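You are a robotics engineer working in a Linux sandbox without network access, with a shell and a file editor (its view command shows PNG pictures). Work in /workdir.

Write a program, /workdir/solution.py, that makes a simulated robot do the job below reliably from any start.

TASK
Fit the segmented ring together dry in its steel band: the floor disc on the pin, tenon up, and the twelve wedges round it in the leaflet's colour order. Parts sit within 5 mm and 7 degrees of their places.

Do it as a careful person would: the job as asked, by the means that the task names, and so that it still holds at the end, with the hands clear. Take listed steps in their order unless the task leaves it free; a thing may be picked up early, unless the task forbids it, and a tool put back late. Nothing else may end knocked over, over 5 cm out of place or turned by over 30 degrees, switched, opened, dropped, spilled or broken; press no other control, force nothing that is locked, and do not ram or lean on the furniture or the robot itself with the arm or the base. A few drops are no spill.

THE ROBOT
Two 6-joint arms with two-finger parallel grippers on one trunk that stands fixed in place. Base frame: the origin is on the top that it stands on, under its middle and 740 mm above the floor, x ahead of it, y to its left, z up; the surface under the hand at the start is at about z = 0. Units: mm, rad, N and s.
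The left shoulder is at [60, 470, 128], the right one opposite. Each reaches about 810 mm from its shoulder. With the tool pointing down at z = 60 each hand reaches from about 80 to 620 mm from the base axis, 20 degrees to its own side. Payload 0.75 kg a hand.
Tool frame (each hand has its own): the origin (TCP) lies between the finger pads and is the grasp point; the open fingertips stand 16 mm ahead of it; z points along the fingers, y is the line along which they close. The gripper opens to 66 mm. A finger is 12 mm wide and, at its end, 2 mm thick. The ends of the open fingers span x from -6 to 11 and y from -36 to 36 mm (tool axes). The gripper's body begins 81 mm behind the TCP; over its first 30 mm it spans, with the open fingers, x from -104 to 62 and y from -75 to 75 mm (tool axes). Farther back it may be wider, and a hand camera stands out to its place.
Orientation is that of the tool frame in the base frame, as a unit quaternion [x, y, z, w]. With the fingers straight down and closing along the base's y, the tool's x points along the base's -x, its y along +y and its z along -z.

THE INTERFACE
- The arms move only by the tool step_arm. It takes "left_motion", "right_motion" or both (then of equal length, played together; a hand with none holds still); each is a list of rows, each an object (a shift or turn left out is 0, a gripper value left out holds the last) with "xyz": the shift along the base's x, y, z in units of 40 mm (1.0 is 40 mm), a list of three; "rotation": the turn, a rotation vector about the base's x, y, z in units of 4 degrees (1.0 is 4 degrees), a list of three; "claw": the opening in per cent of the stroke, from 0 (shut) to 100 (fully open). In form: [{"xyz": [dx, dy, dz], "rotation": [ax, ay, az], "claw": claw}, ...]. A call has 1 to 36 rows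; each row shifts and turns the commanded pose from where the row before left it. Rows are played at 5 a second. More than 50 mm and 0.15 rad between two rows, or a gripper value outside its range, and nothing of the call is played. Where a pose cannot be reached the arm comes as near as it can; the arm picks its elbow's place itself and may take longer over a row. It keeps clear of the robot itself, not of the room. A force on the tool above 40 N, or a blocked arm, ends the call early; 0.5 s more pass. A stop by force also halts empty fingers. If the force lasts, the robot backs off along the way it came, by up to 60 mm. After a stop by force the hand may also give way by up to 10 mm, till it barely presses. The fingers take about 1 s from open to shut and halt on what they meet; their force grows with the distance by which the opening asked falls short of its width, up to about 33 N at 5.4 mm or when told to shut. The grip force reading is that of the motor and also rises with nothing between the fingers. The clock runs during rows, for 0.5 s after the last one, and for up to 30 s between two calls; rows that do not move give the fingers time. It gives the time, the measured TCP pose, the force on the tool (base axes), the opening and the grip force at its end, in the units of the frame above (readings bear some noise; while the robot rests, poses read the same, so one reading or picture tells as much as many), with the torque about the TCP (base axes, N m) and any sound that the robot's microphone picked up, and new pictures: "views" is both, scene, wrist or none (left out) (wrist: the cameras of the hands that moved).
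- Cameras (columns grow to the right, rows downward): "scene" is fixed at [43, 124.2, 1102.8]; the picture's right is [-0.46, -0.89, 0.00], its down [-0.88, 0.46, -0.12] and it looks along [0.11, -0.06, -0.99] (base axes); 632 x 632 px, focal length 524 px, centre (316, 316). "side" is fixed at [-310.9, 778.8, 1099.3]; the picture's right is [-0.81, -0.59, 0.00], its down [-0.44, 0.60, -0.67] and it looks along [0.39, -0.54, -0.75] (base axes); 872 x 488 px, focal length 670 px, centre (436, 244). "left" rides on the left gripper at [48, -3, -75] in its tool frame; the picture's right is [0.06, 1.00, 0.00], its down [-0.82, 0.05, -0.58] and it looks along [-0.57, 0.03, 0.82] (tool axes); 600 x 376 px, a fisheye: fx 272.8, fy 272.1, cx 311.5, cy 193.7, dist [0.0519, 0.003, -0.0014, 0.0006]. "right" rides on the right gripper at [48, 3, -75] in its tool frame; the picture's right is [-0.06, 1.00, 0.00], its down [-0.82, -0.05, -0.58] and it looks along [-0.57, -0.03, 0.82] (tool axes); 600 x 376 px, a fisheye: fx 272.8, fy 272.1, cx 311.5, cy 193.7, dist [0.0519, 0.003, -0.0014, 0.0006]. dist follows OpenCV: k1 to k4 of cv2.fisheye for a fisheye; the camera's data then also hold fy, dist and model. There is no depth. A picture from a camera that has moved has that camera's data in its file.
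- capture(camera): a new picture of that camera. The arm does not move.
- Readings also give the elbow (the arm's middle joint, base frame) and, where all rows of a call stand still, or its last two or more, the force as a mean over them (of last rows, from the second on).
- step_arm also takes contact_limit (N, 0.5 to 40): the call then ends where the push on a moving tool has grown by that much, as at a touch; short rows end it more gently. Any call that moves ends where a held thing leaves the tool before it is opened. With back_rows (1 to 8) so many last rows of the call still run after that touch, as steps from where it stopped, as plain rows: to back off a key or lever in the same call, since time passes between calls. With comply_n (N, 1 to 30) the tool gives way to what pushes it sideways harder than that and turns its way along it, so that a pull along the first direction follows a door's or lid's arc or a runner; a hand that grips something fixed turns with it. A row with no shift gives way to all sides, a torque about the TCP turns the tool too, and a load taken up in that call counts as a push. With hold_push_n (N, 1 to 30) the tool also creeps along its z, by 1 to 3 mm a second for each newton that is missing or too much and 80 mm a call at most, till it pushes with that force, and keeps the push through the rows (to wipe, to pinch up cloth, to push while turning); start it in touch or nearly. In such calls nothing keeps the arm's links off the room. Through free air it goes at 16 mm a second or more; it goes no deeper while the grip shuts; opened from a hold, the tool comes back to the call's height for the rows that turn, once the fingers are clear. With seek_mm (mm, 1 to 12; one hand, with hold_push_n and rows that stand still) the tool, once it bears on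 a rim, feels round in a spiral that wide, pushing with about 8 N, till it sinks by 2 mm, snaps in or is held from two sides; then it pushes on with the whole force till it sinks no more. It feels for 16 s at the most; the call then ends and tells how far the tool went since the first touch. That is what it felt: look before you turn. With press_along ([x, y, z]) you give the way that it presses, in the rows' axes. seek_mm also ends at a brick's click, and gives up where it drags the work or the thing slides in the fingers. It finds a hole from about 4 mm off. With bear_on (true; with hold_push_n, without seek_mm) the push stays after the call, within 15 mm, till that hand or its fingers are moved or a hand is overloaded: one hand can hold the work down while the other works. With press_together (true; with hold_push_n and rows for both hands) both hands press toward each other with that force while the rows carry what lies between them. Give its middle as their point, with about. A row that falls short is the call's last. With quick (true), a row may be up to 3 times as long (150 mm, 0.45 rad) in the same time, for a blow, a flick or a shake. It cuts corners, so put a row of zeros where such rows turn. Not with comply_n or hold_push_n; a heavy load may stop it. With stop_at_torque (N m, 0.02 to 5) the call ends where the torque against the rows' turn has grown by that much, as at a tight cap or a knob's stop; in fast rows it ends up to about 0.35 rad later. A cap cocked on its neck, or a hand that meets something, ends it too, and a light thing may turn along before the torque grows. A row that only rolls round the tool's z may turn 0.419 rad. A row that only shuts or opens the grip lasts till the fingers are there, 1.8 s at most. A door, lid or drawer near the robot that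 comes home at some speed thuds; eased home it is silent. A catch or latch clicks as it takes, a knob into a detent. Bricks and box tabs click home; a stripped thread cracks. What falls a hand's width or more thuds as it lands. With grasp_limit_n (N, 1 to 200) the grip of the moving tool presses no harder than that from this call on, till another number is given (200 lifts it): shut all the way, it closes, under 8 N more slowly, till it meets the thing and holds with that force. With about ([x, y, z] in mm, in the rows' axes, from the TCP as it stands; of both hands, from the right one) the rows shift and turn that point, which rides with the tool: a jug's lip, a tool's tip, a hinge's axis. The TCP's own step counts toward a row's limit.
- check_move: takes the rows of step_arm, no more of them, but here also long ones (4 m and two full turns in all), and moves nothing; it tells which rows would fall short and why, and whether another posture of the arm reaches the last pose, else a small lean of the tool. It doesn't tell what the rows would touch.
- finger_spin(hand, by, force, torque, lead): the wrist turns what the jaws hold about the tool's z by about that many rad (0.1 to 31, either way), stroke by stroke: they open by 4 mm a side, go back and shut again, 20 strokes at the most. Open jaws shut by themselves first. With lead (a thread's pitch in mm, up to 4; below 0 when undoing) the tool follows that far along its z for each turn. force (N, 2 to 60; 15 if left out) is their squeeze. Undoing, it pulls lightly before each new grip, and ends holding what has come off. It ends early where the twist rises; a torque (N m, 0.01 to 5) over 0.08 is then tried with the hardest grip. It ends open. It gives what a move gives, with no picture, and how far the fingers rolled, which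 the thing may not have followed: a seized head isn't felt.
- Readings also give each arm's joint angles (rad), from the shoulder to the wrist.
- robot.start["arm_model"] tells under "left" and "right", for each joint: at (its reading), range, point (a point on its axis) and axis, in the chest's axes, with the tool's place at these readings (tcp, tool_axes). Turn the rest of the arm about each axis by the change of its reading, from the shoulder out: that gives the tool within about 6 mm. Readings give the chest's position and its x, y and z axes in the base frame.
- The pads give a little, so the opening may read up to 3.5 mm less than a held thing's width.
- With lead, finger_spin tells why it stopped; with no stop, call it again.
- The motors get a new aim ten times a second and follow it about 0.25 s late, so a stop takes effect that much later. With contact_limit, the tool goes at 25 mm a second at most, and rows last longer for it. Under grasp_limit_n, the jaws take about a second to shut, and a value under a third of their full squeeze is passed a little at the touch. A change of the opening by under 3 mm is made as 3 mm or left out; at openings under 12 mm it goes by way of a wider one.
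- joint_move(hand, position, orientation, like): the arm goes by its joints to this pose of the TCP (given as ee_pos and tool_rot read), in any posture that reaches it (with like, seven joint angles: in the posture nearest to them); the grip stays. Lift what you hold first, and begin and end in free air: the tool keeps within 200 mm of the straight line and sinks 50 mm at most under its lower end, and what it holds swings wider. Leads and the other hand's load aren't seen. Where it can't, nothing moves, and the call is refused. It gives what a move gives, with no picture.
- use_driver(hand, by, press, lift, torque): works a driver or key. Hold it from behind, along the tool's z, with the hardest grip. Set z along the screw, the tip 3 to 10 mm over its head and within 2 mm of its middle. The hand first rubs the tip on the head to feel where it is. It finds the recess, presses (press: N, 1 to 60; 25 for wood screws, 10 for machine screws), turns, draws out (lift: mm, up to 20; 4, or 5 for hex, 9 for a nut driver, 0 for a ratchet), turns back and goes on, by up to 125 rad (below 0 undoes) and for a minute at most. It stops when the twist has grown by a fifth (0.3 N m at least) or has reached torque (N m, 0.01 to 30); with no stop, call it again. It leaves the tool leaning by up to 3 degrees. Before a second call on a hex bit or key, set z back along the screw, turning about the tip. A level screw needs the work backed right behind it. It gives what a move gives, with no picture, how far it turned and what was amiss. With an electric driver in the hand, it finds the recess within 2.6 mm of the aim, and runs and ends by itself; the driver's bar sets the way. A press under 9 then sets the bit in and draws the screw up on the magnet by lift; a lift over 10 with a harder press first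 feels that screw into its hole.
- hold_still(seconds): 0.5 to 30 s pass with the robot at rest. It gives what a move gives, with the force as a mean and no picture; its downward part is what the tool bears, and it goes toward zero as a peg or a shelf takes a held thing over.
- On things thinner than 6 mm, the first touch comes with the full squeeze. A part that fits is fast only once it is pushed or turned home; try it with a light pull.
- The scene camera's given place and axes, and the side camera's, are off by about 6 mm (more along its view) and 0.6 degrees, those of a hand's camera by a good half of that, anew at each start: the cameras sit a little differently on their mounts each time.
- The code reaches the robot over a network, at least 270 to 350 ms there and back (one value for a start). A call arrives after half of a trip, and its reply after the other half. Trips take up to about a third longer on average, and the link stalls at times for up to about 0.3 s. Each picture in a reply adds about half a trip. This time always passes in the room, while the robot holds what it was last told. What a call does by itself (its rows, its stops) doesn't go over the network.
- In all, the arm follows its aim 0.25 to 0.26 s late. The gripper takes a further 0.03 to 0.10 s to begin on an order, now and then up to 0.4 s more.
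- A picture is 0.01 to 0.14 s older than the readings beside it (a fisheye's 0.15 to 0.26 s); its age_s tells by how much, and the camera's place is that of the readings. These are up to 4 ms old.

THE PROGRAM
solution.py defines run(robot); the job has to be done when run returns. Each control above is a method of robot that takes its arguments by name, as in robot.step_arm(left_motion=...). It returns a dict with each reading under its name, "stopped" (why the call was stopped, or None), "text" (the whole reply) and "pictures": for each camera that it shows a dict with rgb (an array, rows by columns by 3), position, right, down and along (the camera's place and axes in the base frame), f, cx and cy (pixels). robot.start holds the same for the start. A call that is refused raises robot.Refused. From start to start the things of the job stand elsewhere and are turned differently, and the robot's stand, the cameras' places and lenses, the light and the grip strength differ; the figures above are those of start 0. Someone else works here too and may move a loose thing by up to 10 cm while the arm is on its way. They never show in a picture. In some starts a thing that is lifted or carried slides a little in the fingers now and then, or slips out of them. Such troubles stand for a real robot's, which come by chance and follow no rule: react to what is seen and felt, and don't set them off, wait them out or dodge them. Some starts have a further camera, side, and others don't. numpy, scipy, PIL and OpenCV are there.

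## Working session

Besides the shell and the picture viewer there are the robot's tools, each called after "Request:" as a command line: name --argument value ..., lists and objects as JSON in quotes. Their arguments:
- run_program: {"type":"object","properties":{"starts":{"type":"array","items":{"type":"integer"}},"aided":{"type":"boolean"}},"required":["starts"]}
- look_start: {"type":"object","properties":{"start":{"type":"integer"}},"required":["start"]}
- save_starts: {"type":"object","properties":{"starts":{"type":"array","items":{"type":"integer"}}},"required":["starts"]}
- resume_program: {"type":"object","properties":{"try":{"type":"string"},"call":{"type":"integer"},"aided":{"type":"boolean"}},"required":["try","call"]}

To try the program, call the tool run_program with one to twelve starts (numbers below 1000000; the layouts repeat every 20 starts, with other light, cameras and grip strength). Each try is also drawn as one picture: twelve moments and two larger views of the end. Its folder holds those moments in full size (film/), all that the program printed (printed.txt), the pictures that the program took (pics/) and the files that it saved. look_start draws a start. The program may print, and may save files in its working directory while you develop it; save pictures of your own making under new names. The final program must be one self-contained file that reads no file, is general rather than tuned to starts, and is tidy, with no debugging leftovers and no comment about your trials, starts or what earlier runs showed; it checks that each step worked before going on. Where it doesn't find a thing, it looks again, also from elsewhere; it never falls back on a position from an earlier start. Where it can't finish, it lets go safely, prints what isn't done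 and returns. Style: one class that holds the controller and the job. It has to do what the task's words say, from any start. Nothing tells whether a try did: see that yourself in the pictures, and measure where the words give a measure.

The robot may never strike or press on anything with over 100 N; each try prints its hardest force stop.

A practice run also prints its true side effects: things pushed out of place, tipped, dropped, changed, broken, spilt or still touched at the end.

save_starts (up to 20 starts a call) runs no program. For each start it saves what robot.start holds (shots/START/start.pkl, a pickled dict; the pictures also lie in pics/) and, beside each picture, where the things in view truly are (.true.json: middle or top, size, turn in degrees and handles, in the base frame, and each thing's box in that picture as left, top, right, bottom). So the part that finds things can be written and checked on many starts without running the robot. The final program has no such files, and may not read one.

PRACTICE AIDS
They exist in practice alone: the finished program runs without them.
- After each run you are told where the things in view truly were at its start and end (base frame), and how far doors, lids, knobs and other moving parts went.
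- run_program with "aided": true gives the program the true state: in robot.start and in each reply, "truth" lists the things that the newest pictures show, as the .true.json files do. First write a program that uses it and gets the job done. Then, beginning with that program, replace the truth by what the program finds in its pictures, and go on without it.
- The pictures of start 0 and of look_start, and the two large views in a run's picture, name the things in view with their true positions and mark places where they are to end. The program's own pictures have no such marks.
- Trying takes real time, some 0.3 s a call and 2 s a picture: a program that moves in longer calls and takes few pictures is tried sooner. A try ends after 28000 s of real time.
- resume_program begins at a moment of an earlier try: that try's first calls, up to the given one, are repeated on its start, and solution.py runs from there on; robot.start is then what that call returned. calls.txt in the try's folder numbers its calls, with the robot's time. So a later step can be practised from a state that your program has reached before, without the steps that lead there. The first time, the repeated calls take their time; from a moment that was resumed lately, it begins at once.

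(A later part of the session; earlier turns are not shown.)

```bash
cd /workdir && ls && wc -l src/*.py && cat src/a_geo.py
```

```text
an.py
an2.py
ba.py
build.py
cal.py
col.py
ed.py
exp_steps.py
fing.py
ins.py
kin.py
pics
runs
shots
solution.py
src
start0
t_col.py
t_dim.py
t_exp.py
t_fit.py
t_fit2.py
t_fit3.py
t_grip.py
t_lag.py
t_near.py
t_plan.py
t_scene.py
tmp
vis.py
  388 src/a_geo.py
  310 src/b_vis.py
  969 src/c_job.py
   54 src/z_debug.py
 1721 total
"""Fit the segmented ring together in its steel band.

The fixed cameras find the jig and the loose parts. Each hand then measures its
own errors against the jig, and every grasp and every placing is steered by
fitting the parts' known edges to the picture of that hand's camera.
Units are mm and rad; a pose is a 4 x 4 matrix.
"""
from collections import Counter
from contextlib import suppress
from itertools import islice, product
from types import SimpleNamespace as Record

import cv2
import numpy as np
from numpy.linalg import inv, norm
from scipy.optimize import linear_sum_assignment
from scipy.spatial.transform import Rotation

DEG = np.pi / 180
X, Y, Z = np.eye(3)

# The jig. Its frame lies on the table under the pin, with x toward the band's clamp.
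PLATE_RADIUS, FLOOR = 117.9, 17.8
BAND_RADIUS, BAND_TOP = 101.8, 26.0
SCREW_CIRCLE, SCREW_RADIUS, SCREW_ANGLES = 110.5, 4.3, np.array([60, 180, 300]) * DEG
# The parts. Their frames lie at their middles; a wedge's x points to its long face.
DISC_RADIUS, DISC_THICKNESS, TENON_RADIUS = 66.0, 8.0, 22.0
LENGTH, WIDTH, HEIGHT = 51.4, 29.8, 24.0
RING_RADIUS = 82.0
# The leaflet's order, from the clamp on, anticlockwise as seen from above.
ORDER = ("maple", "walnut", "maple", "padauk") * 3
PITCH = 2 * np.pi / len(ORDER)

# Colours as log(red / green) and log(blue / green), less those of the table's mat.
TINTS = {"table": (0.0, 0.0), "maple": (0.31, -0.08), "padauk": (1.08, -0.19),
         "walnut": (0.51, -0.09), "plate": (0.01, 0.32), "grey": (0.18, 0.17)}
WOODS = ("maple", "walnut", "padauk")

# The hand, in its tool frame: the fingers' ends, and a finger's outline beside its pad.
TIP_X, TIP_Z = 3.5, 16.0
FINGER_OUTLINE = np.array([[13.0, 13.4, -9], [8.7, 0.1, 16], [-1.7, 0.0, 16], [-10.6, 2.45, -9]])
FULL_OPENING = 66.0
# The gripper as balls (x, y, z, radius): motor, wrist, camera, rear stalk, rail and fingers.
BODY = np.array([[0, 0, -125, 45], [0, 0, -200, 55], [52, 0, -85, 20], [-55, 0, -130, 30],
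                 [-95, 0, -125, 38], *product((-14, 14), (-61, 61), [-95], [15]),
                 *product([0], (-42, 42), [-60], [20]), *product([0], (-27, 27), [-15], [12])], float)
JOINTS = [0, 1, 3, 4, 5, 6]
# What is expected of an arm's lag (see aim_for) before it has moved, and how surely.
LAG = np.r_[0, 0, -7, np.zeros(9), 0.022, 0.007, 0.0018, 0.013]
LAG_DOUBT = np.diag(np.r_[2, 2, 3, 0.015, 0.015, 0.004, np.full(6, 0.002), 0.005, 0.003, 0.0005,
                          0.003] ** 2)
DOWN, OVERTURNED = np.diag([-1.0, 1, -1, 1]), np.diag([1.0, -1, -1, 1])
# Other work lies on the table from so far to either side of the jig on.
NEIGHBOURS = 430.0
# The leaflet leans back. The scene camera's pole stands on the base's origin: (radius, top).
LEAFLET_LEAN = 26 * DEG
POLE = np.array([[54, 55], [37, 110], [22, 1100]], float)
# Fingertips and carried parts travel so far above everything else.
HEADROOM = 18.0
TILTS = np.array([0, 8, -8, 16, -16, 24, -24, 32, -32]) * DEG


# ---------------------------------------------------------------- poses

def turn(vector):
    return cv2.Rodrigues(np.asarray(vector, float))[0]


def turn_vector(matrix):
    return Rotation.from_matrix(matrix).as_rotvec()


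def pose(place=(0, 0, 0), axes=np.eye(3)):
    result = np.eye(4)
    result[:3, :3], result[:3, 3] = axes, place
    return result


def level_pose(x, y, z, yaw=0.0):
    return pose((x, y, z), turn(Z * yaw))


def round_jig(angle, radius, height):
    return level_pose(radius * np.cos(angle), radius * np.sin(angle), height, angle)


def twist(vector):
    return pose(vector[:3], turn(vector[3:]))


def untwist(matrix):
    return np.r_[matrix[:3, 3], turn_vector(matrix[:3, :3])]


def apply(matrix, points):
    return points @ matrix[:3, :3].T + matrix[:3, 3]


def raised(matrix, height):
    return pose(Z * height) @ matrix


def unit(vector):
    return vector / np.maximum(norm(vector, axis=-1, keepdims=True), 1e-9)


def wrap(angle):
    return (angle + np.pi) % (2 * np.pi) - np.pi


def yaw_of(matrix):
    return np.arctan2(matrix[1, 0] - matrix[0, 1], matrix[0, 0] + matrix[1, 1])


def lean_of(matrix):
    return np.arccos(min(1.0, abs(matrix[2, 2])))


def angle_about(axis, first, second):
    first, second = first - axis * (axis @ first), second - axis * (axis @ second)
    return np.arctan2(axis @ np.cross(first, second), first @ second)


def jacobian(function, at, steps):
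    base = function(at)
    return np.array([(function(at + step) - base) / step.sum() for step in np.diag(steps)]).T


def spread(*deviations):
    """Covariance of a pose from deviations along x, y, z (mm) and about them (degrees)."""
    return np.diag(np.array(deviations) * [1, 1, 1, DEG, DEG, DEG]) ** 2


def carried(covariance, matrix):
    """A pose's covariance, taken from a frame to the frame in which `matrix` is its pose."""
    axes, carry = matrix[:3, :3], np.zeros((6, 6))
    carry[:3, :3] = carry[3:, 3:] = axes
    carry[:3, 3:] = np.cross(matrix[:3, 3], axes.T).T
    return carry @ covariance @ carry.T


def gap_between(first, second):
    """The distance and the angle between two poses."""
    change = untwist(inv(first) @ second)
    return norm(change[:3]), norm(change[3:])


# ---------------------------------------------------------------- arm geometry

def read_chain(start, hand):
    model = start["arm_model"][hand]
    chest = pose(start["chest position"],
                 Rotation.from_matrix(np.array(start["chest axes"]).T).as_matrix())
    tool = chest @ pose(model["tcp"],
                        Rotation.from_matrix(np.array(model["tool_axes"]).T).as_matrix())
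    points = apply(chest, np.array(model["point"])[JOINTS])
    return Record(at=np.array(model["at"])[JOINTS], limits=np.array(model["range"])[JOINTS],
                  points=points, axes=unit(np.array(model["axis"])[JOINTS] @ chest[:3, :3].T),
                  tool=tool, wrist=apply(inv(tool), points[4]))


def forward(chain, angles):
    result = np.eye(4)
    for point, axis, change in zip(chain.points, chain.axes, angles - chain.at):
        rotation = turn(axis * change)
        result = result @ pose(point - rotation @ point, rotation)
    return result @ chain.tool


def solve_joints(chain, tool):
    """Joint angles (elbow up) for a tool pose, and the mm of reach that are left over."""
    axes = chain.axes
    shoulder, elbow, wrist = chain.points[[1, 2, 4]]
    upper, lower = elbow - shoulder, wrist - elbow
    goal = apply(tool, chain.wrist) - shoulder
    swing = angle_about(axes[0], np.cross(axes[1], Z), goal)
    goal = turn(-swing * axes[0]) @ goal
    cosine = (goal @ goal - upper @ upper - lower @ lower) / (2 * norm(upper) * norm(lower))
    bend = np.arccos(np.clip(cosine, -1, 0.999)) - angle_about(axes[2], upper, lower)
    lift = angle_about(axes[1], upper + turn(bend * axes[2]) @ lower, goal)
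    forearm = turn(swing * axes[0]) @ turn(lift * axes[1]) @ turn(bend * axes[2])
    rest = forearm.T @ tool[:3, :3] @ chain.tool[:3, :3].T
    pointing = rest @ axes[5]
    nodded = angle_about(axes[4], axes[3], axes[5])
    nod = np.copysign(np.arccos(np.clip(axes[3] @ pointing, -1, 1)), nodded) - nodded
    roll = angle_about(axes[3], turn(nod * axes[4]) @ axes[5], pointing)
    rest = (turn(roll * axes[3]) @ turn(nod * axes[4])).T @ rest
    spin = angle_about(axes[5], axes[4], rest @ axes[4])
    angles = chain.at + [swing, lift, bend, roll, nod, spin]
    angles[5] = wrap(angles[5])
    return angles, norm(upper) + norm(lower) - norm(goal)


def inverse(chain, tool):
    """As solve_joints, with the rounding of the arm's model taken out."""
    angles, spare = solve_joints(chain, tool)
    if spare > 1:
        angles = solve_joints(chain, tool @ inv(forward(chain, angles)) @ tool)[0]
    return angles, spare


def aim_for(chain, angles, side, lag):
    """The command at which the soft joints come to rest at these angles, each from that side.

    `lag` holds the offsets of the command (0 to 5) and of the joints (6 to 11), their sag
    under the arm's weight (12, 13) and their dead bands (14, 15).
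    """
    reach = norm(apply(forward(chain, angles), chain.wrist)[:2] - chain.points[1, :2]) / 500
    sag = np.array([0, lag[12] * reach, lag[13], 0, 0, 0])
    band = lag[14] * np.array([1.0, 0, 3, 1, 1, 1]) + lag[15] * (0.2 + 0.8 * reach) * np.eye(6)[1]
    tool = forward(chain, angles + lag[6:12] + side * band - sag)
    return pose(lag[:3]) @ tool @ pose(axes=turn(lag[3:6]))


def rows_between(first, second):
    """The rows of step_arm that lead from one commanded pose to another."""
    shift, rotation = second[:3, 3] - first[:3, 3], turn_vector(second[:3, :3] @ first[:3, :3].T)
    count = int(max(norm(shift) / 49, norm(rotation) / 0.147)) + 1
    return [{"xyz": (shift / 40 / count).tolist(),
             "rotation": (rotation / (4 * DEG) / count).tolist()} for _ in range(count)]


# ---------------------------------------------------------------- shapes

SHORT = LENGTH / 2 - WIDTH * np.tan(PITCH / 2)
OUTLINE = np.array([[WIDTH / 2, -LENGTH / 2], [WIDTH / 2, LENGTH / 2],
                    [-WIDTH / 2, SHORT], [-WIDTH / 2, -SHORT]])
CORNERS = np.array([[x, y, z] for z in (-HEIGHT / 2, HEIGHT / 2) for x, y in OUTLINE])
FACES = [(0, 1, 5, 4), (1, 2, 6, 5), (2, 3, 7, 6), (3, 0, 4, 7), (3, 2, 1, 0), (4, 5, 6, 7)]
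NORMALS = unit(np.array([np.cross(CORNERS[b] - CORNERS[a], CORNERS[c] - CORNERS[b])
                         for a, b, c, _ in FACES]))
OFFSETS = np.array([normal @ CORNERS[face[0]] for normal, face in zip(NORMALS, FACES)])
WEDGE_EDGES = [(sorted(set(FACES[i]) & set(FACES[j])), i, j) for i in range(6) for j in range(i)
               if len(set(FACES[i]) & set(FACES[j])) == 2]
# The ways a wedge can lie: flat, on its long face, on its short face, on an end.
RESTS = [turn(axis * angle_about(axis, NORMALS[face], -Z))
         for face, axis in ((4, Y), (0, Y), (2, Y), (1, unit(np.cross(NORMALS[1], Z))))]
DISC_TOP = DISC_THICKNESS - HEIGHT / 2


def directions(count):
    angles = np.arange(count) * 2 * np.pi / count
    return np.stack([np.cos(angles), np.sin(angles), 0 * angles], 1)


def hull(kind):
    """The corners of a part's convex hull."""
    if kind != "disc":
        return CORNERS
    circles = ((DISC_RADIUS, -HEIGHT / 2), (DISC_RADIUS, DISC_TOP), (TENON_RADIUS, HEIGHT / 2))
    return np.vstack([directions(32) * radius + Z * height for radius, height in circles])


def resting(kind, axes, ground):
    """The pose, over the origin, in which a part that is turned so touches the ground."""
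    return pose(Z * (ground - (hull(kind) @ axes[2]).min()), axes)


def postures(kind, grounds):
    """The ways in which a part may come to lie: on any face, level or propped up."""
    rests, lean = (RESTS[:1], 12 * DEG) if kind == "disc" else (RESTS, 24 * DEG)
    for rest, tip, ground in product(rests, [0 * Z, *directions(8) * lean], grounds):
        yield resting(kind, turn(tip) @ rest, ground)


def drum(radius, bottom, top):
    return np.vstack([directions(24), -Z, Z]), np.r_[np.full(24, radius), -bottom, top]


def solids(kind, placed):
    """The convex pieces of a part, each as the normals and offsets of its faces."""
    pieces = [(NORMALS, OFFSETS)]
    if kind == "disc":
        pieces = [drum(DISC_RADIUS, -HEIGHT / 2, DISC_TOP), drum(TENON_RADIUS, 0, HEIGHT / 2)]
    elif kind == "jig":
        pieces = [drum(PLATE_RADIUS, 0, FLOOR)]
    return [(normals @ placed[:3, :3].T, offsets + normals @ placed[:3, :3].T @ placed[:3, 3])
            for normals, offsets in pieces]


def clearance(points, pieces):
    """How far each point is, at least, from the nearest of the convex pieces."""
    return np.min([(points @ normals.T - offsets).max(1) for normals, offsets in pieces], 0)


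def hidden(eye, points, pieces, margin=0.0):
    """Which points lie behind one of the convex pieces, as seen from the eye."""
    result = np.zeros(len(points), bool)
    for normals, offsets in pieces:
        rate = (points - eye) @ normals.T
        share = (offsets + margin - normals @ eye) / np.where(np.abs(rate) < 1e-9, 1e-9, rate)
        enter = np.where(rate < 0, share, 0).max(1)
        result |= (enter < np.where(rate >= 0, share, 9).min(1)) & (enter < 0.98)
    return result


# An edge is a set of points with their tangents, the way out of the shape at each,
# and its look: (kind, colour), with the kinds outline, crease, ridge and finger.

def line_edge(first, second, outward, look, count):
    shares = np.linspace(0.1, 0.9, count)[:, None]
    return Record(points=first + shares * (second - first), look=look,
                  tangents=np.tile(unit(second - first), (count, 1)),
                  outward=np.tile(outward, (count, 1)))


def arc_edge(radius, height, look, count, keep=slice(None)):
    outward = directions(count)[keep]
    return Record(points=outward * radius + Z * height, tangents=np.cross(Z, outward),
                  outward=outward, look=look)


def moved_edge(edge, matrix, keep=slice(None)):
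    return Record(points=apply(matrix, edge.points[keep]), look=edge.look,
                  tangents=edge.tangents[keep] @ matrix[:3, :3].T,
                  outward=edge.outward[keep] @ matrix[:3, :3].T)


def wedge_edges(colour, eye, up=Z, top_only=False):
    """A wedge's outline as seen from the eye, and the creases round its bright top."""
    facing = (NORMALS @ eye - OFFSETS) / norm(eye)
    top = np.argmax(NORMALS @ up)
    edges = []
    for (a, b), first, second in WEDGE_EDGES:
        least, most = sorted(facing[[first, second]])
        if most <= 0 or (top not in (first, second) and (top_only or least > 0)):
            continue
        if least <= 0:
            look, outward = ("outline", colour), NORMALS[first] + NORMALS[second]
        elif least > 0.12:
            look, outward = ("crease", colour), NORMALS[first] + NORMALS[second] - NORMALS[top]
        else:
            continue
        count = int(norm(CORNERS[a] - CORNERS[b]) / 2.5)
        edges.append(line_edge(CORNERS[a], CORNERS[b], unit(outward), look, count))
    return edges


def disc_edges(eye, top_only=False):
    rim = directions(120) @ eye - DISC_RADIUS
    tenon = directions(48) @ eye - TENON_RADIUS
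    edges = [arc_edge(DISC_RADIUS, DISC_TOP, ("outline", "walnut"), 120, rim < 0),
             arc_edge(DISC_RADIUS, DISC_TOP, ("crease", "walnut"), 120, rim > 25),
             arc_edge(TENON_RADIUS, HEIGHT / 2, ("crease", "walnut"), 48, tenon > 8)]
    if not top_only:
        edges.append(arc_edge(DISC_RADIUS, -HEIGHT / 2, ("outline", "walnut"), 120, rim > 5))
    return edges


def part_edges(kind, eye, up=Z, top_only=False):
    return disc_edges(eye, top_only) if kind == "disc" else wedge_edges(kind, eye, up, top_only)


def jig_edges():
    flanks = np.abs(directions(24)[:, 1]) > 0.8
    screw = arc_edge(SCREW_RADIUS, FLOOR, ("outline", "grey"), 24, flanks)
    return [arc_edge(BAND_RADIUS, BAND_TOP, ("ridge", None), 240),
            arc_edge(PLATE_RADIUS, FLOOR, ("outline", "plate"), 240),
            *(moved_edge(screw, round_jig(angle, SCREW_CIRCLE, 0)) for angle in SCREW_ANGLES)]


def finger_edges(opening):
    edges = []
    for side in (1, -1):
        corners = (FINGER_OUTLINE + Y * opening / 2) * [1, side, 1]
        for first, second, outward in zip(corners, corners[1:], (X, -side * Y, -side * Y)):
            edges.append(line_edge(first, second, outward, ("finger", None), 12))
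    return edges


def finger_points(opening):
    """Points on the lowest 20 mm of the two fingers, in the tool's frame."""
    return np.array([[TIP_X + x * (5.5 + 0.3 * up), side * (opening / 2 + back * (2 + 0.5 * up)),
                      TIP_Z - up]
                     for side, x, back, up in product((1, -1), (1, -1), (0, 1), (0, 6, 12, 20))])


def grasp_pose(flip, tilt):
    """The tool in a part's frame: it closes along x and leans by `tilt` about that line."""
    return (level_pose(0, 0, HEIGHT / 2 - 6, flip * np.pi / 2) @ DOWN @ pose(axes=turn(Y * tilt))
            @ pose((1 - TIP_X, 0, 5 - TIP_Z)))


def laying_pose(grip):
    """The tool's lean, about its closing line, that brings the held part nearest to level."""
    top = grip[:3, 2] * -np.sign(grip[2, 2])
    tilt = angle_about(Y, top, -Z) * np.hypot(top[0], top[2])
    return DOWN @ pose(axes=turn(Y * np.clip(tilt, TILTS.min(), TILTS.max())))
```

```bash
cd /workdir && cat src/b_vis.py
```

```text
# ---------------------------------------------------------------- pictures

def camera_pose(picture):
    axes = np.array([picture["right"], picture["down"], picture["along"]]).T
    return pose(picture["position"], Rotation.from_matrix(axes).as_matrix())


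def make_view(picture, balance=None, balls=()):
    """A picture with its colours taken relative to the mat's, and the robot masked out."""
    rgb = picture["rgb"].astype(np.float32)
    logs = np.log(cv2.GaussianBlur(rgb, (0, 0), 0.8) + 8)
    tint = np.dstack([logs[..., 0] - logs[..., 1], logs[..., 2] - logs[..., 1], logs[..., 1]])
    mat = (tint[..., 0] < -0.07) & (tint[..., 1] < -0.08) & (tint[..., 2] > 4.0)
    if mat.sum() > 3000:
        balance = np.median(tint[mat], 0)
    elif balance is None:
        balance = np.float32([-0.16, -0.22, 5.0])
    tint -= balance
    glare = (np.clip((rgb[..., 0] - 215) / 20, 0, 1) * np.clip((0.13 - tint[..., 1]) / 0.05, 0, 1)
             * (tint[..., 0] < TINTS["maple"][0]))[..., None]
    tint[..., :2] += glare * (np.float32(TINTS["maple"]) - tint[..., :2])
    view = Record(rgb=rgb, tint=tint, balance=balance, pose=camera_pose(picture),
                  focal=np.array([picture["f"], picture.get("fy", picture["f"])]),
                  centre=np.array([picture["cx"], picture["cy"]]),
                  fisheye=picture["dist"] if picture.get("model") == "fisheye" else None)
    dark = ((np.abs(tint[..., 0] - 0.19) < 0.13) & (np.abs(tint[..., 1] - 0.15) < 0.13)
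            & (tint[..., 2] < -0.6)).astype(np.uint8)
    dark = cv2.morphologyEx(dark, cv2.MORPH_OPEN, np.ones((5, 5), np.uint8))
    for ball in balls:
        middle = apply(inv(view.pose), ball[:3])
        if middle[2] > 2 * ball[3]:
            cv2.circle(dark, project(view, middle).astype(int).tolist(),
                       int(ball[3] * view.focal[0] / middle[2]), 1, -1)
    near_dark = cv2.dilate(dark, cv2.getStructuringElement(cv2.MORPH_ELLIPSE, (7, 7)))
    view.dark, view.free = dark.astype(np.float32), 1 - near_dark.astype(np.float32)
    return view


def fisheye_gain(view, angle):
    k1, k2, k3, k4 = view.fisheye
    square = angle * angle
    return 1 + square * (k1 + square * (k2 + square * (k3 + square * k4)))


def project(view, points):
    """Pixels of points that are given in the camera's frame."""
    if view.fisheye is None:
        return points[..., :2] / np.maximum(points[..., 2:], 1e-3) * view.focal + view.centre
    angle = np.arctan2(norm(points[..., :2], axis=-1, keepdims=True), points[..., 2:])
    return unit(points[..., :2]) * angle * fisheye_gain(view, angle) * view.focal + view.centre


def drop_to(view, pixels, height):
    """Where the rays through these pixels meet the level plane at that height."""
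    plane = (pixels - view.centre) / view.focal
    radius = norm(plane, axis=-1, keepdims=True)
    angle = np.arctan(radius)
    if view.fisheye is not None:
        for _ in range(8):
            angle = radius / fisheye_gain(view, angle)
    rays = np.concatenate([unit(plane) * np.sin(angle), np.cos(angle)], -1) @ view.pose[:3, :3].T
    eye = view.pose[:3, 3]
    return eye + rays * (height - eye[2]) / np.minimum(rays[..., 2:], -1e-3)


def sample(image, pixels):
    pixels = np.clip(pixels, -9, 9999).astype(np.float32)
    return cv2.remap(image, pixels[..., 0], pixels[..., 1], cv2.INTER_LINEAR)


def likeness(tint):
    """For each known colour, how likely it is at each pixel."""
    distances = np.array([(tint[..., 0] - a) ** 2 + (tint[..., 1] - b) ** 2
                          for a, b in TINTS.values()])
    odds = np.exp((distances.min(0) - distances) / 0.02)
    return dict(zip(TINTS, odds / odds.sum(0)))


def plan_view(view, middle, half, step, height):
    """The colours on a level square, indexed by x then y, and which of it is in sight."""
    offsets = np.arange(-half, half + step / 2, step)
    x, y = np.meshgrid(middle[0] + offsets, middle[1] + offsets, indexing="ij")
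    points = np.dstack([x, y, np.full_like(x, height)])
    pixels = project(view, apply(inv(view.pose), points))
    tint = sample(view.tint, pixels)
    seen = sample(1 - view.dark, pixels) > 0.9
    return Record(points=points, tint=tint, seen=seen, like=likeness(tint))


# ---------------------------------------------------------------- fitting edges

def search_across(view, pixels, normals, reach, look):
    """How far along each normal the picture shows an edge of that look, and how clearly.

    Also how much a miss should count: an outline against its own colour may well not show.
    """
    kind, colour = look
    steps = np.arange(-reach - 4, reach + 4.01, 0.5)
    path = pixels[:, None] + steps[None, :, None] * normals[:, None]
    side = np.stack([-normals[:, 1], normals[:, 0]], 1)[:, None]
    rgb = sum(sample(view.rgb, path + shift * side) for shift in (-1, 0, 1)) / 3

    def at(values, shift):
        return values[:, 8 + shift:values.shape[1] - 8 + shift]

    free = sample(view.free, path) > 0.99
    usable = at(free, -3) & at(free, 0) & at(free, 3)
    rise = at(rgb, 2) + at(rgb, 1) - at(rgb, -1) - at(rgb, -2)
    brightness = at(rgb, 0).mean(2) + 30
    expected = np.ones(len(pixels))
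    if kind == "finger":
        dark = sample(view.dark, path)
        strength, usable = rise.mean(2), at(dark, -7) * (1 - at(dark, 5))
        score = np.clip(strength / 60, 0, 1)
    else:
        like = likeness(sample(view.tint, path))
        if kind == "ridge":
            white = rgb.min(2)
            strength = sum(at(white, shift) for shift in range(-2, 3)) / 5
            score = (at(white, 0) - np.maximum(at(white, 7), at(white, -7))) / 40
            score *= at(like["grey"] + like["plate"], 0)
        elif kind == "crease":
            strength = -rise.mean(2)
            score = 4 * strength / brightness * at(like[colour], -5) * at(like[colour], 4)
        else:
            strength = norm(rise, axis=2)
            contrast = strength / brightness
            inner, outer = at(like[colour], -6), at(like[colour], 6)
            score = (np.minimum(2.5 * contrast, 1 + 0.1 * contrast) * (inner - outer)
                     + np.clip(contrast - 0.25, 0, 0.4) * inner * outer)
            expected -= 0.7 * like[colour].min(1)
    peak = (strength >= np.roll(strength, 1, 1)) & (strength > np.roll(strength, -1, 1))
    peak[:, [0, -1]] = False
    steps = steps[8:-8]
    score = np.clip(score, 0, 1.5) * peak * usable * np.exp(-0.5 * (steps / reach) ** 2)
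    best, rows = np.clip(score.argmax(1), 1, len(steps) - 2), np.arange(len(pixels))
    before, top, after = (strength[rows, best + shift] for shift in (-1, 0, 1))
    fine = np.clip((before - after) / np.minimum(before - 2 * top + after, -1e-6), -2, 2)
    clarity = np.minimum(score[rows, best], 1)
    return steps[best] + fine / 4, clarity * (clarity > 0.2), expected


def match_edges(view, in_camera, edges, reach):
    """Rows of a model point, its pixel as found, the edge's normal there and two weights."""
    rows = [np.zeros((0, 9))]
    size = np.array(view.rgb.shape[1::-1])
    for look in sorted({edge.look for edge in edges}, key=str):
        points, tangents, outward = (
            np.vstack([getattr(edge, name) for edge in edges if edge.look == look])
            for name in ("points", "tangents", "outward"))
        pixels = project(view, apply(in_camera, points))
        along = project(view, apply(in_camera, points + tangents / 2)) - pixels
        out = project(view, apply(in_camera, points + outward / 2)) - pixels
        normals = unit(along[:, ::-1] * [1, -1])
        normals *= np.where((out * normals).sum(1) < 0, -1, 1)[:, None]
        keep = ((pixels > 3) & (pixels < size - 4)).all(1)
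        if look[0] != "finger" and keep.any():
            keep &= sample(view.free, pixels[None])[0] > 0.99
        if keep.any():
            pixels, normals = pixels[keep], normals[keep]
            shifts, *weights = search_across(view, pixels, normals, reach, look)
            rows.append(np.column_stack(
                [points[keep], pixels + shifts[:, None] * normals, normals, *weights]))
    return np.vstack(rows)


def in_sight(edges, placed, eye, others):
    """The stretches of the edges that the other solids leave in sight.

    A crease whose lower face is hidden shows as an outline.
    """
    for edge in edges:
        points, (kind, colour) = apply(placed, edge.points), edge.look
        shows = ~hidden(eye, points, others, 0.7)
        if kind == "crease":
            covered = hidden(eye, points - 7 * Z, others, 0.7)
            outline = Record(**{**vars(edge), "look": ("outline", colour)})
            yield moved_edge(outline, np.eye(4), shows & covered)
            shows &= ~covered
        yield moved_edge(edge, np.eye(4), shows)


def fit_edges(view, guess, edges_for, covariance, reaches, others=()):
    """Refine a thing's pose till its edges lie on those of the picture.

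    edges_for(eye) gives the edges in the thing's frame; `others` are solids that may hide
    them. The result tells how many points agree, and which share of those in sight that is.
    """
    to_camera, prior = inv(view.pose) @ guess, inv(covariance)
    change, eye = np.zeros(6), view.pose[:3, 3]
    for reach in reaches:
        placed = guess @ twist(change)
        edges = list(in_sight(edges_for(apply(inv(placed), eye)), placed, eye, others))
        rows = match_edges(view, to_camera @ twist(change), edges, reach)

        def misses(trial):
            pixels = project(view, apply(to_camera @ twist(trial), rows[:, :3]))
            return ((pixels - rows[:, 3:5]) * rows[:, 5:7]).sum(1)

        for narrowing in (2, 3, 4, 5):
            miss, slopes = misses(change), jacobian(misses, change, [1e-2] * 3 + [1e-4] * 3)
            scale = max(reach / narrowing, 0.7)
            weights = rows[:, 7] / (1 + (miss / scale) ** 2) ** 2 / (1.5 * scale) ** 2
            information = slopes.T @ (slopes * weights[:, None]) + prior
            change -= np.linalg.solve(information, slopes.T @ (weights * miss) + prior @ change)
    agree = (np.abs(misses(change)) < 1.2) & (rows[:, 7] > 0)
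    return Record(pose=guess @ twist(change), change=change, covariance=inv(information),
                  count=agree.sum(), share=agree.sum() / max(np.maximum(agree, rows[:, 8]).sum(), 1))


# ---------------------------------------------------------------- finding things

def find_plate(view):
    """The middle of the jig's blue plate, or None."""
    plan = plan_view(view, (330, 0), 440, 4, FLOOR)
    blue = np.where(plan.seen, plan.like["plate"], 0.5).astype(np.float32)
    radii = np.hypot(*np.mgrid[-140:141:4, -140:141:4])
    inside, round_it = radii < PLATE_RADIUS - 4, (radii > PLATE_RADIUS + 4) & (radii < 140)
    kernel = inside / inside.sum() - round_it / round_it.sum()
    scores = cv2.filter2D(blue, -1, kernel.astype(np.float32))
    best = np.unravel_index(scores.argmax(), scores.shape)
    return plan.points[best][:2] if scores[best] > 0.4 else None


def find_clamp(view, middle):
    """The direction of the band's clamp from the plate's middle, by it and the three screws."""
    count = 720
    points = directions(count) * SCREW_CIRCLE + [middle[0], middle[1], FLOOR]
    red = sample(view.rgb, project(view, apply(inv(view.pose), points))[None])[0, :, 0]
    shine = np.clip(red - np.median(red), 0, None)
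    shine = sum(np.roll(shine, shift) for shift in range(-3, 4))
    screws = [np.roll(shine, -round(angle * count / (2 * np.pi))) for angle in SCREW_ANGLES]
    options = (np.sort(screws, 0)[:2].sum(0).argmax() + np.arange(3) * count // 3) % count
    angles = wrap(options * 2 * np.pi / count)
    return angles[np.argmax(shine[options] + 0.3 * shine[options].max() * np.cos(angles))]


def find_backdrop(view, jig):
    """For each y, the x at which the leaflet or the wall begins to rise from the table."""
    plan = plan_view(view, (jig[0, 3] + PLATE_RADIUS + 700, 0), 700, 5, 0)
    pale = (plan.like["grey"] > 0.5) & (plan.tint[..., 2] > -0.5) & plan.seen
    pale = cv2.morphologyEx(pale.astype(np.uint8), cv2.MORPH_CLOSE, np.ones((5, 5), np.uint8))
    pale = cv2.morphologyEx(pale, cv2.MORPH_OPEN, np.ones((3, 15), np.uint8))
    pale[-1] = 1
    front, across = plan.points[pale.argmax(0), 0, 0], plan.points[0, :, 1]
    return Record(across=across, front=front, wall=np.percentile(front[np.abs(across) < 500], 75))


def cover(tint, colour):
    """How much of each pixel a wood covers, where its edge blurs into the mat or the plate."""
    share = tint[..., 0] / (0.9 * TINTS[colour][0])
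    not_blue = np.clip(2 - tint[..., 1] / 0.08, 0, 1)
    return np.clip(np.minimum(share, 3.9 - 2 * share), 0, 1) * not_blue


def shadow(eye, points, middle, step, size):
    """The patch that a convex set of points hides on the level plane through `middle`."""
    flat = eye + (points - eye) * (middle[2] - eye[2]) / (points[:, 2:] - eye[2])
    cells = ((flat - middle)[:, [1, 0]] / step + size / 2) * 4 - 0.5
    patch = np.zeros((4 * size, 4 * size), np.float32)
    cv2.fillConvexPoly(patch, cv2.convexHull(np.round(cells).astype(np.int32)), 1)
    return cv2.resize(patch, (size, size), interpolation=cv2.INTER_AREA)


def match_shape(view, kind, middle, posture, slack):
    """The best pose of a part near `middle` by its patch of colour, with a score up to 1."""
    disc = kind == "disc"
    step, half = (2.5, 95) if disc else (1.25, 45)
    middle = np.array([middle[0], middle[1], posture[2, 3]])
    plan = plan_view(view, middle, half + step * np.ceil(slack / step), step, middle[2])
    wood = np.where(plan.seen, cover(plan.tint, "walnut" if disc else kind), 0.45)
    size, points = int(round(2 * half / step)) + 1, hull(kind)
    best = Record(score=-1.0)
    for yaw in [0] if disc else np.arange(0, 360, 8) * DEG:
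        placed = level_pose(middle[0], middle[1], 0, yaw) @ posture
        inside = shadow(view.pose[:3, 3], apply(placed, points), middle, step, size)
        round_it = cv2.dilate(inside, cv2.getStructuringElement(cv2.MORPH_ELLIPSE, (11, 11))) - inside
        kernel = inside / inside.sum() - round_it / round_it.sum()
        scores = cv2.matchTemplate(wood.astype(np.float32), kernel, cv2.TM_CCORR)
        row, column = np.unravel_index(scores.argmax(), scores.shape)
        if scores[row, column] > best.score:
            window = np.s_[row:row + size, column:column + size]
            placed[:2, 3] += plan.points[window][size // 2, size // 2, :2] - middle[:2]
            best = Record(score=scores[row, column], pose=placed, window=window, inside=inside,
                          round_it=round_it)
    seen = plan.seen[best.window]
    bare = (plan.like["table"] + plan.like["plate"])[best.window]
    best.seen = np.average(seen, weights=best.inside)
    best.bare = np.average(bare, weights=best.round_it * seen + 1e-9)
    return best


def colour_blobs(view, colour, height, known):
    """The middles and areas, on a level plane, of the picture's patches of one wood.

    `known` lists (kind, pose) of parts whose patches are to be left out.
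    """
    mask = ((likeness(view.tint)[colour] > 0.5) & (view.dark == 0)).astype(np.uint8)
    for kind, placed in known:
        corners = apply(inv(view.pose) @ placed, hull(kind) + 4 * unit(hull(kind)))
        if kind.replace("disc", "walnut") == colour and corners[:, 2].min() > 0:
            cv2.fillConvexPoly(mask, cv2.convexHull(project(view, corners).astype(np.int32)), 0)
    mask = cv2.morphologyEx(mask, cv2.MORPH_OPEN, np.ones((4, 4), np.uint8))
    for contour in cv2.findContours(mask, cv2.RETR_LIST, cv2.CHAIN_APPROX_NONE)[0]:
        outline = drop_to(view, contour[:, 0].astype(float), height)[:, :2]
        moments = cv2.moments(outline.astype(np.float32))
        if moments["m00"] > 250:
            yield np.array([moments["m10"], moments["m01"]]) / moments["m00"], moments["m00"]
```

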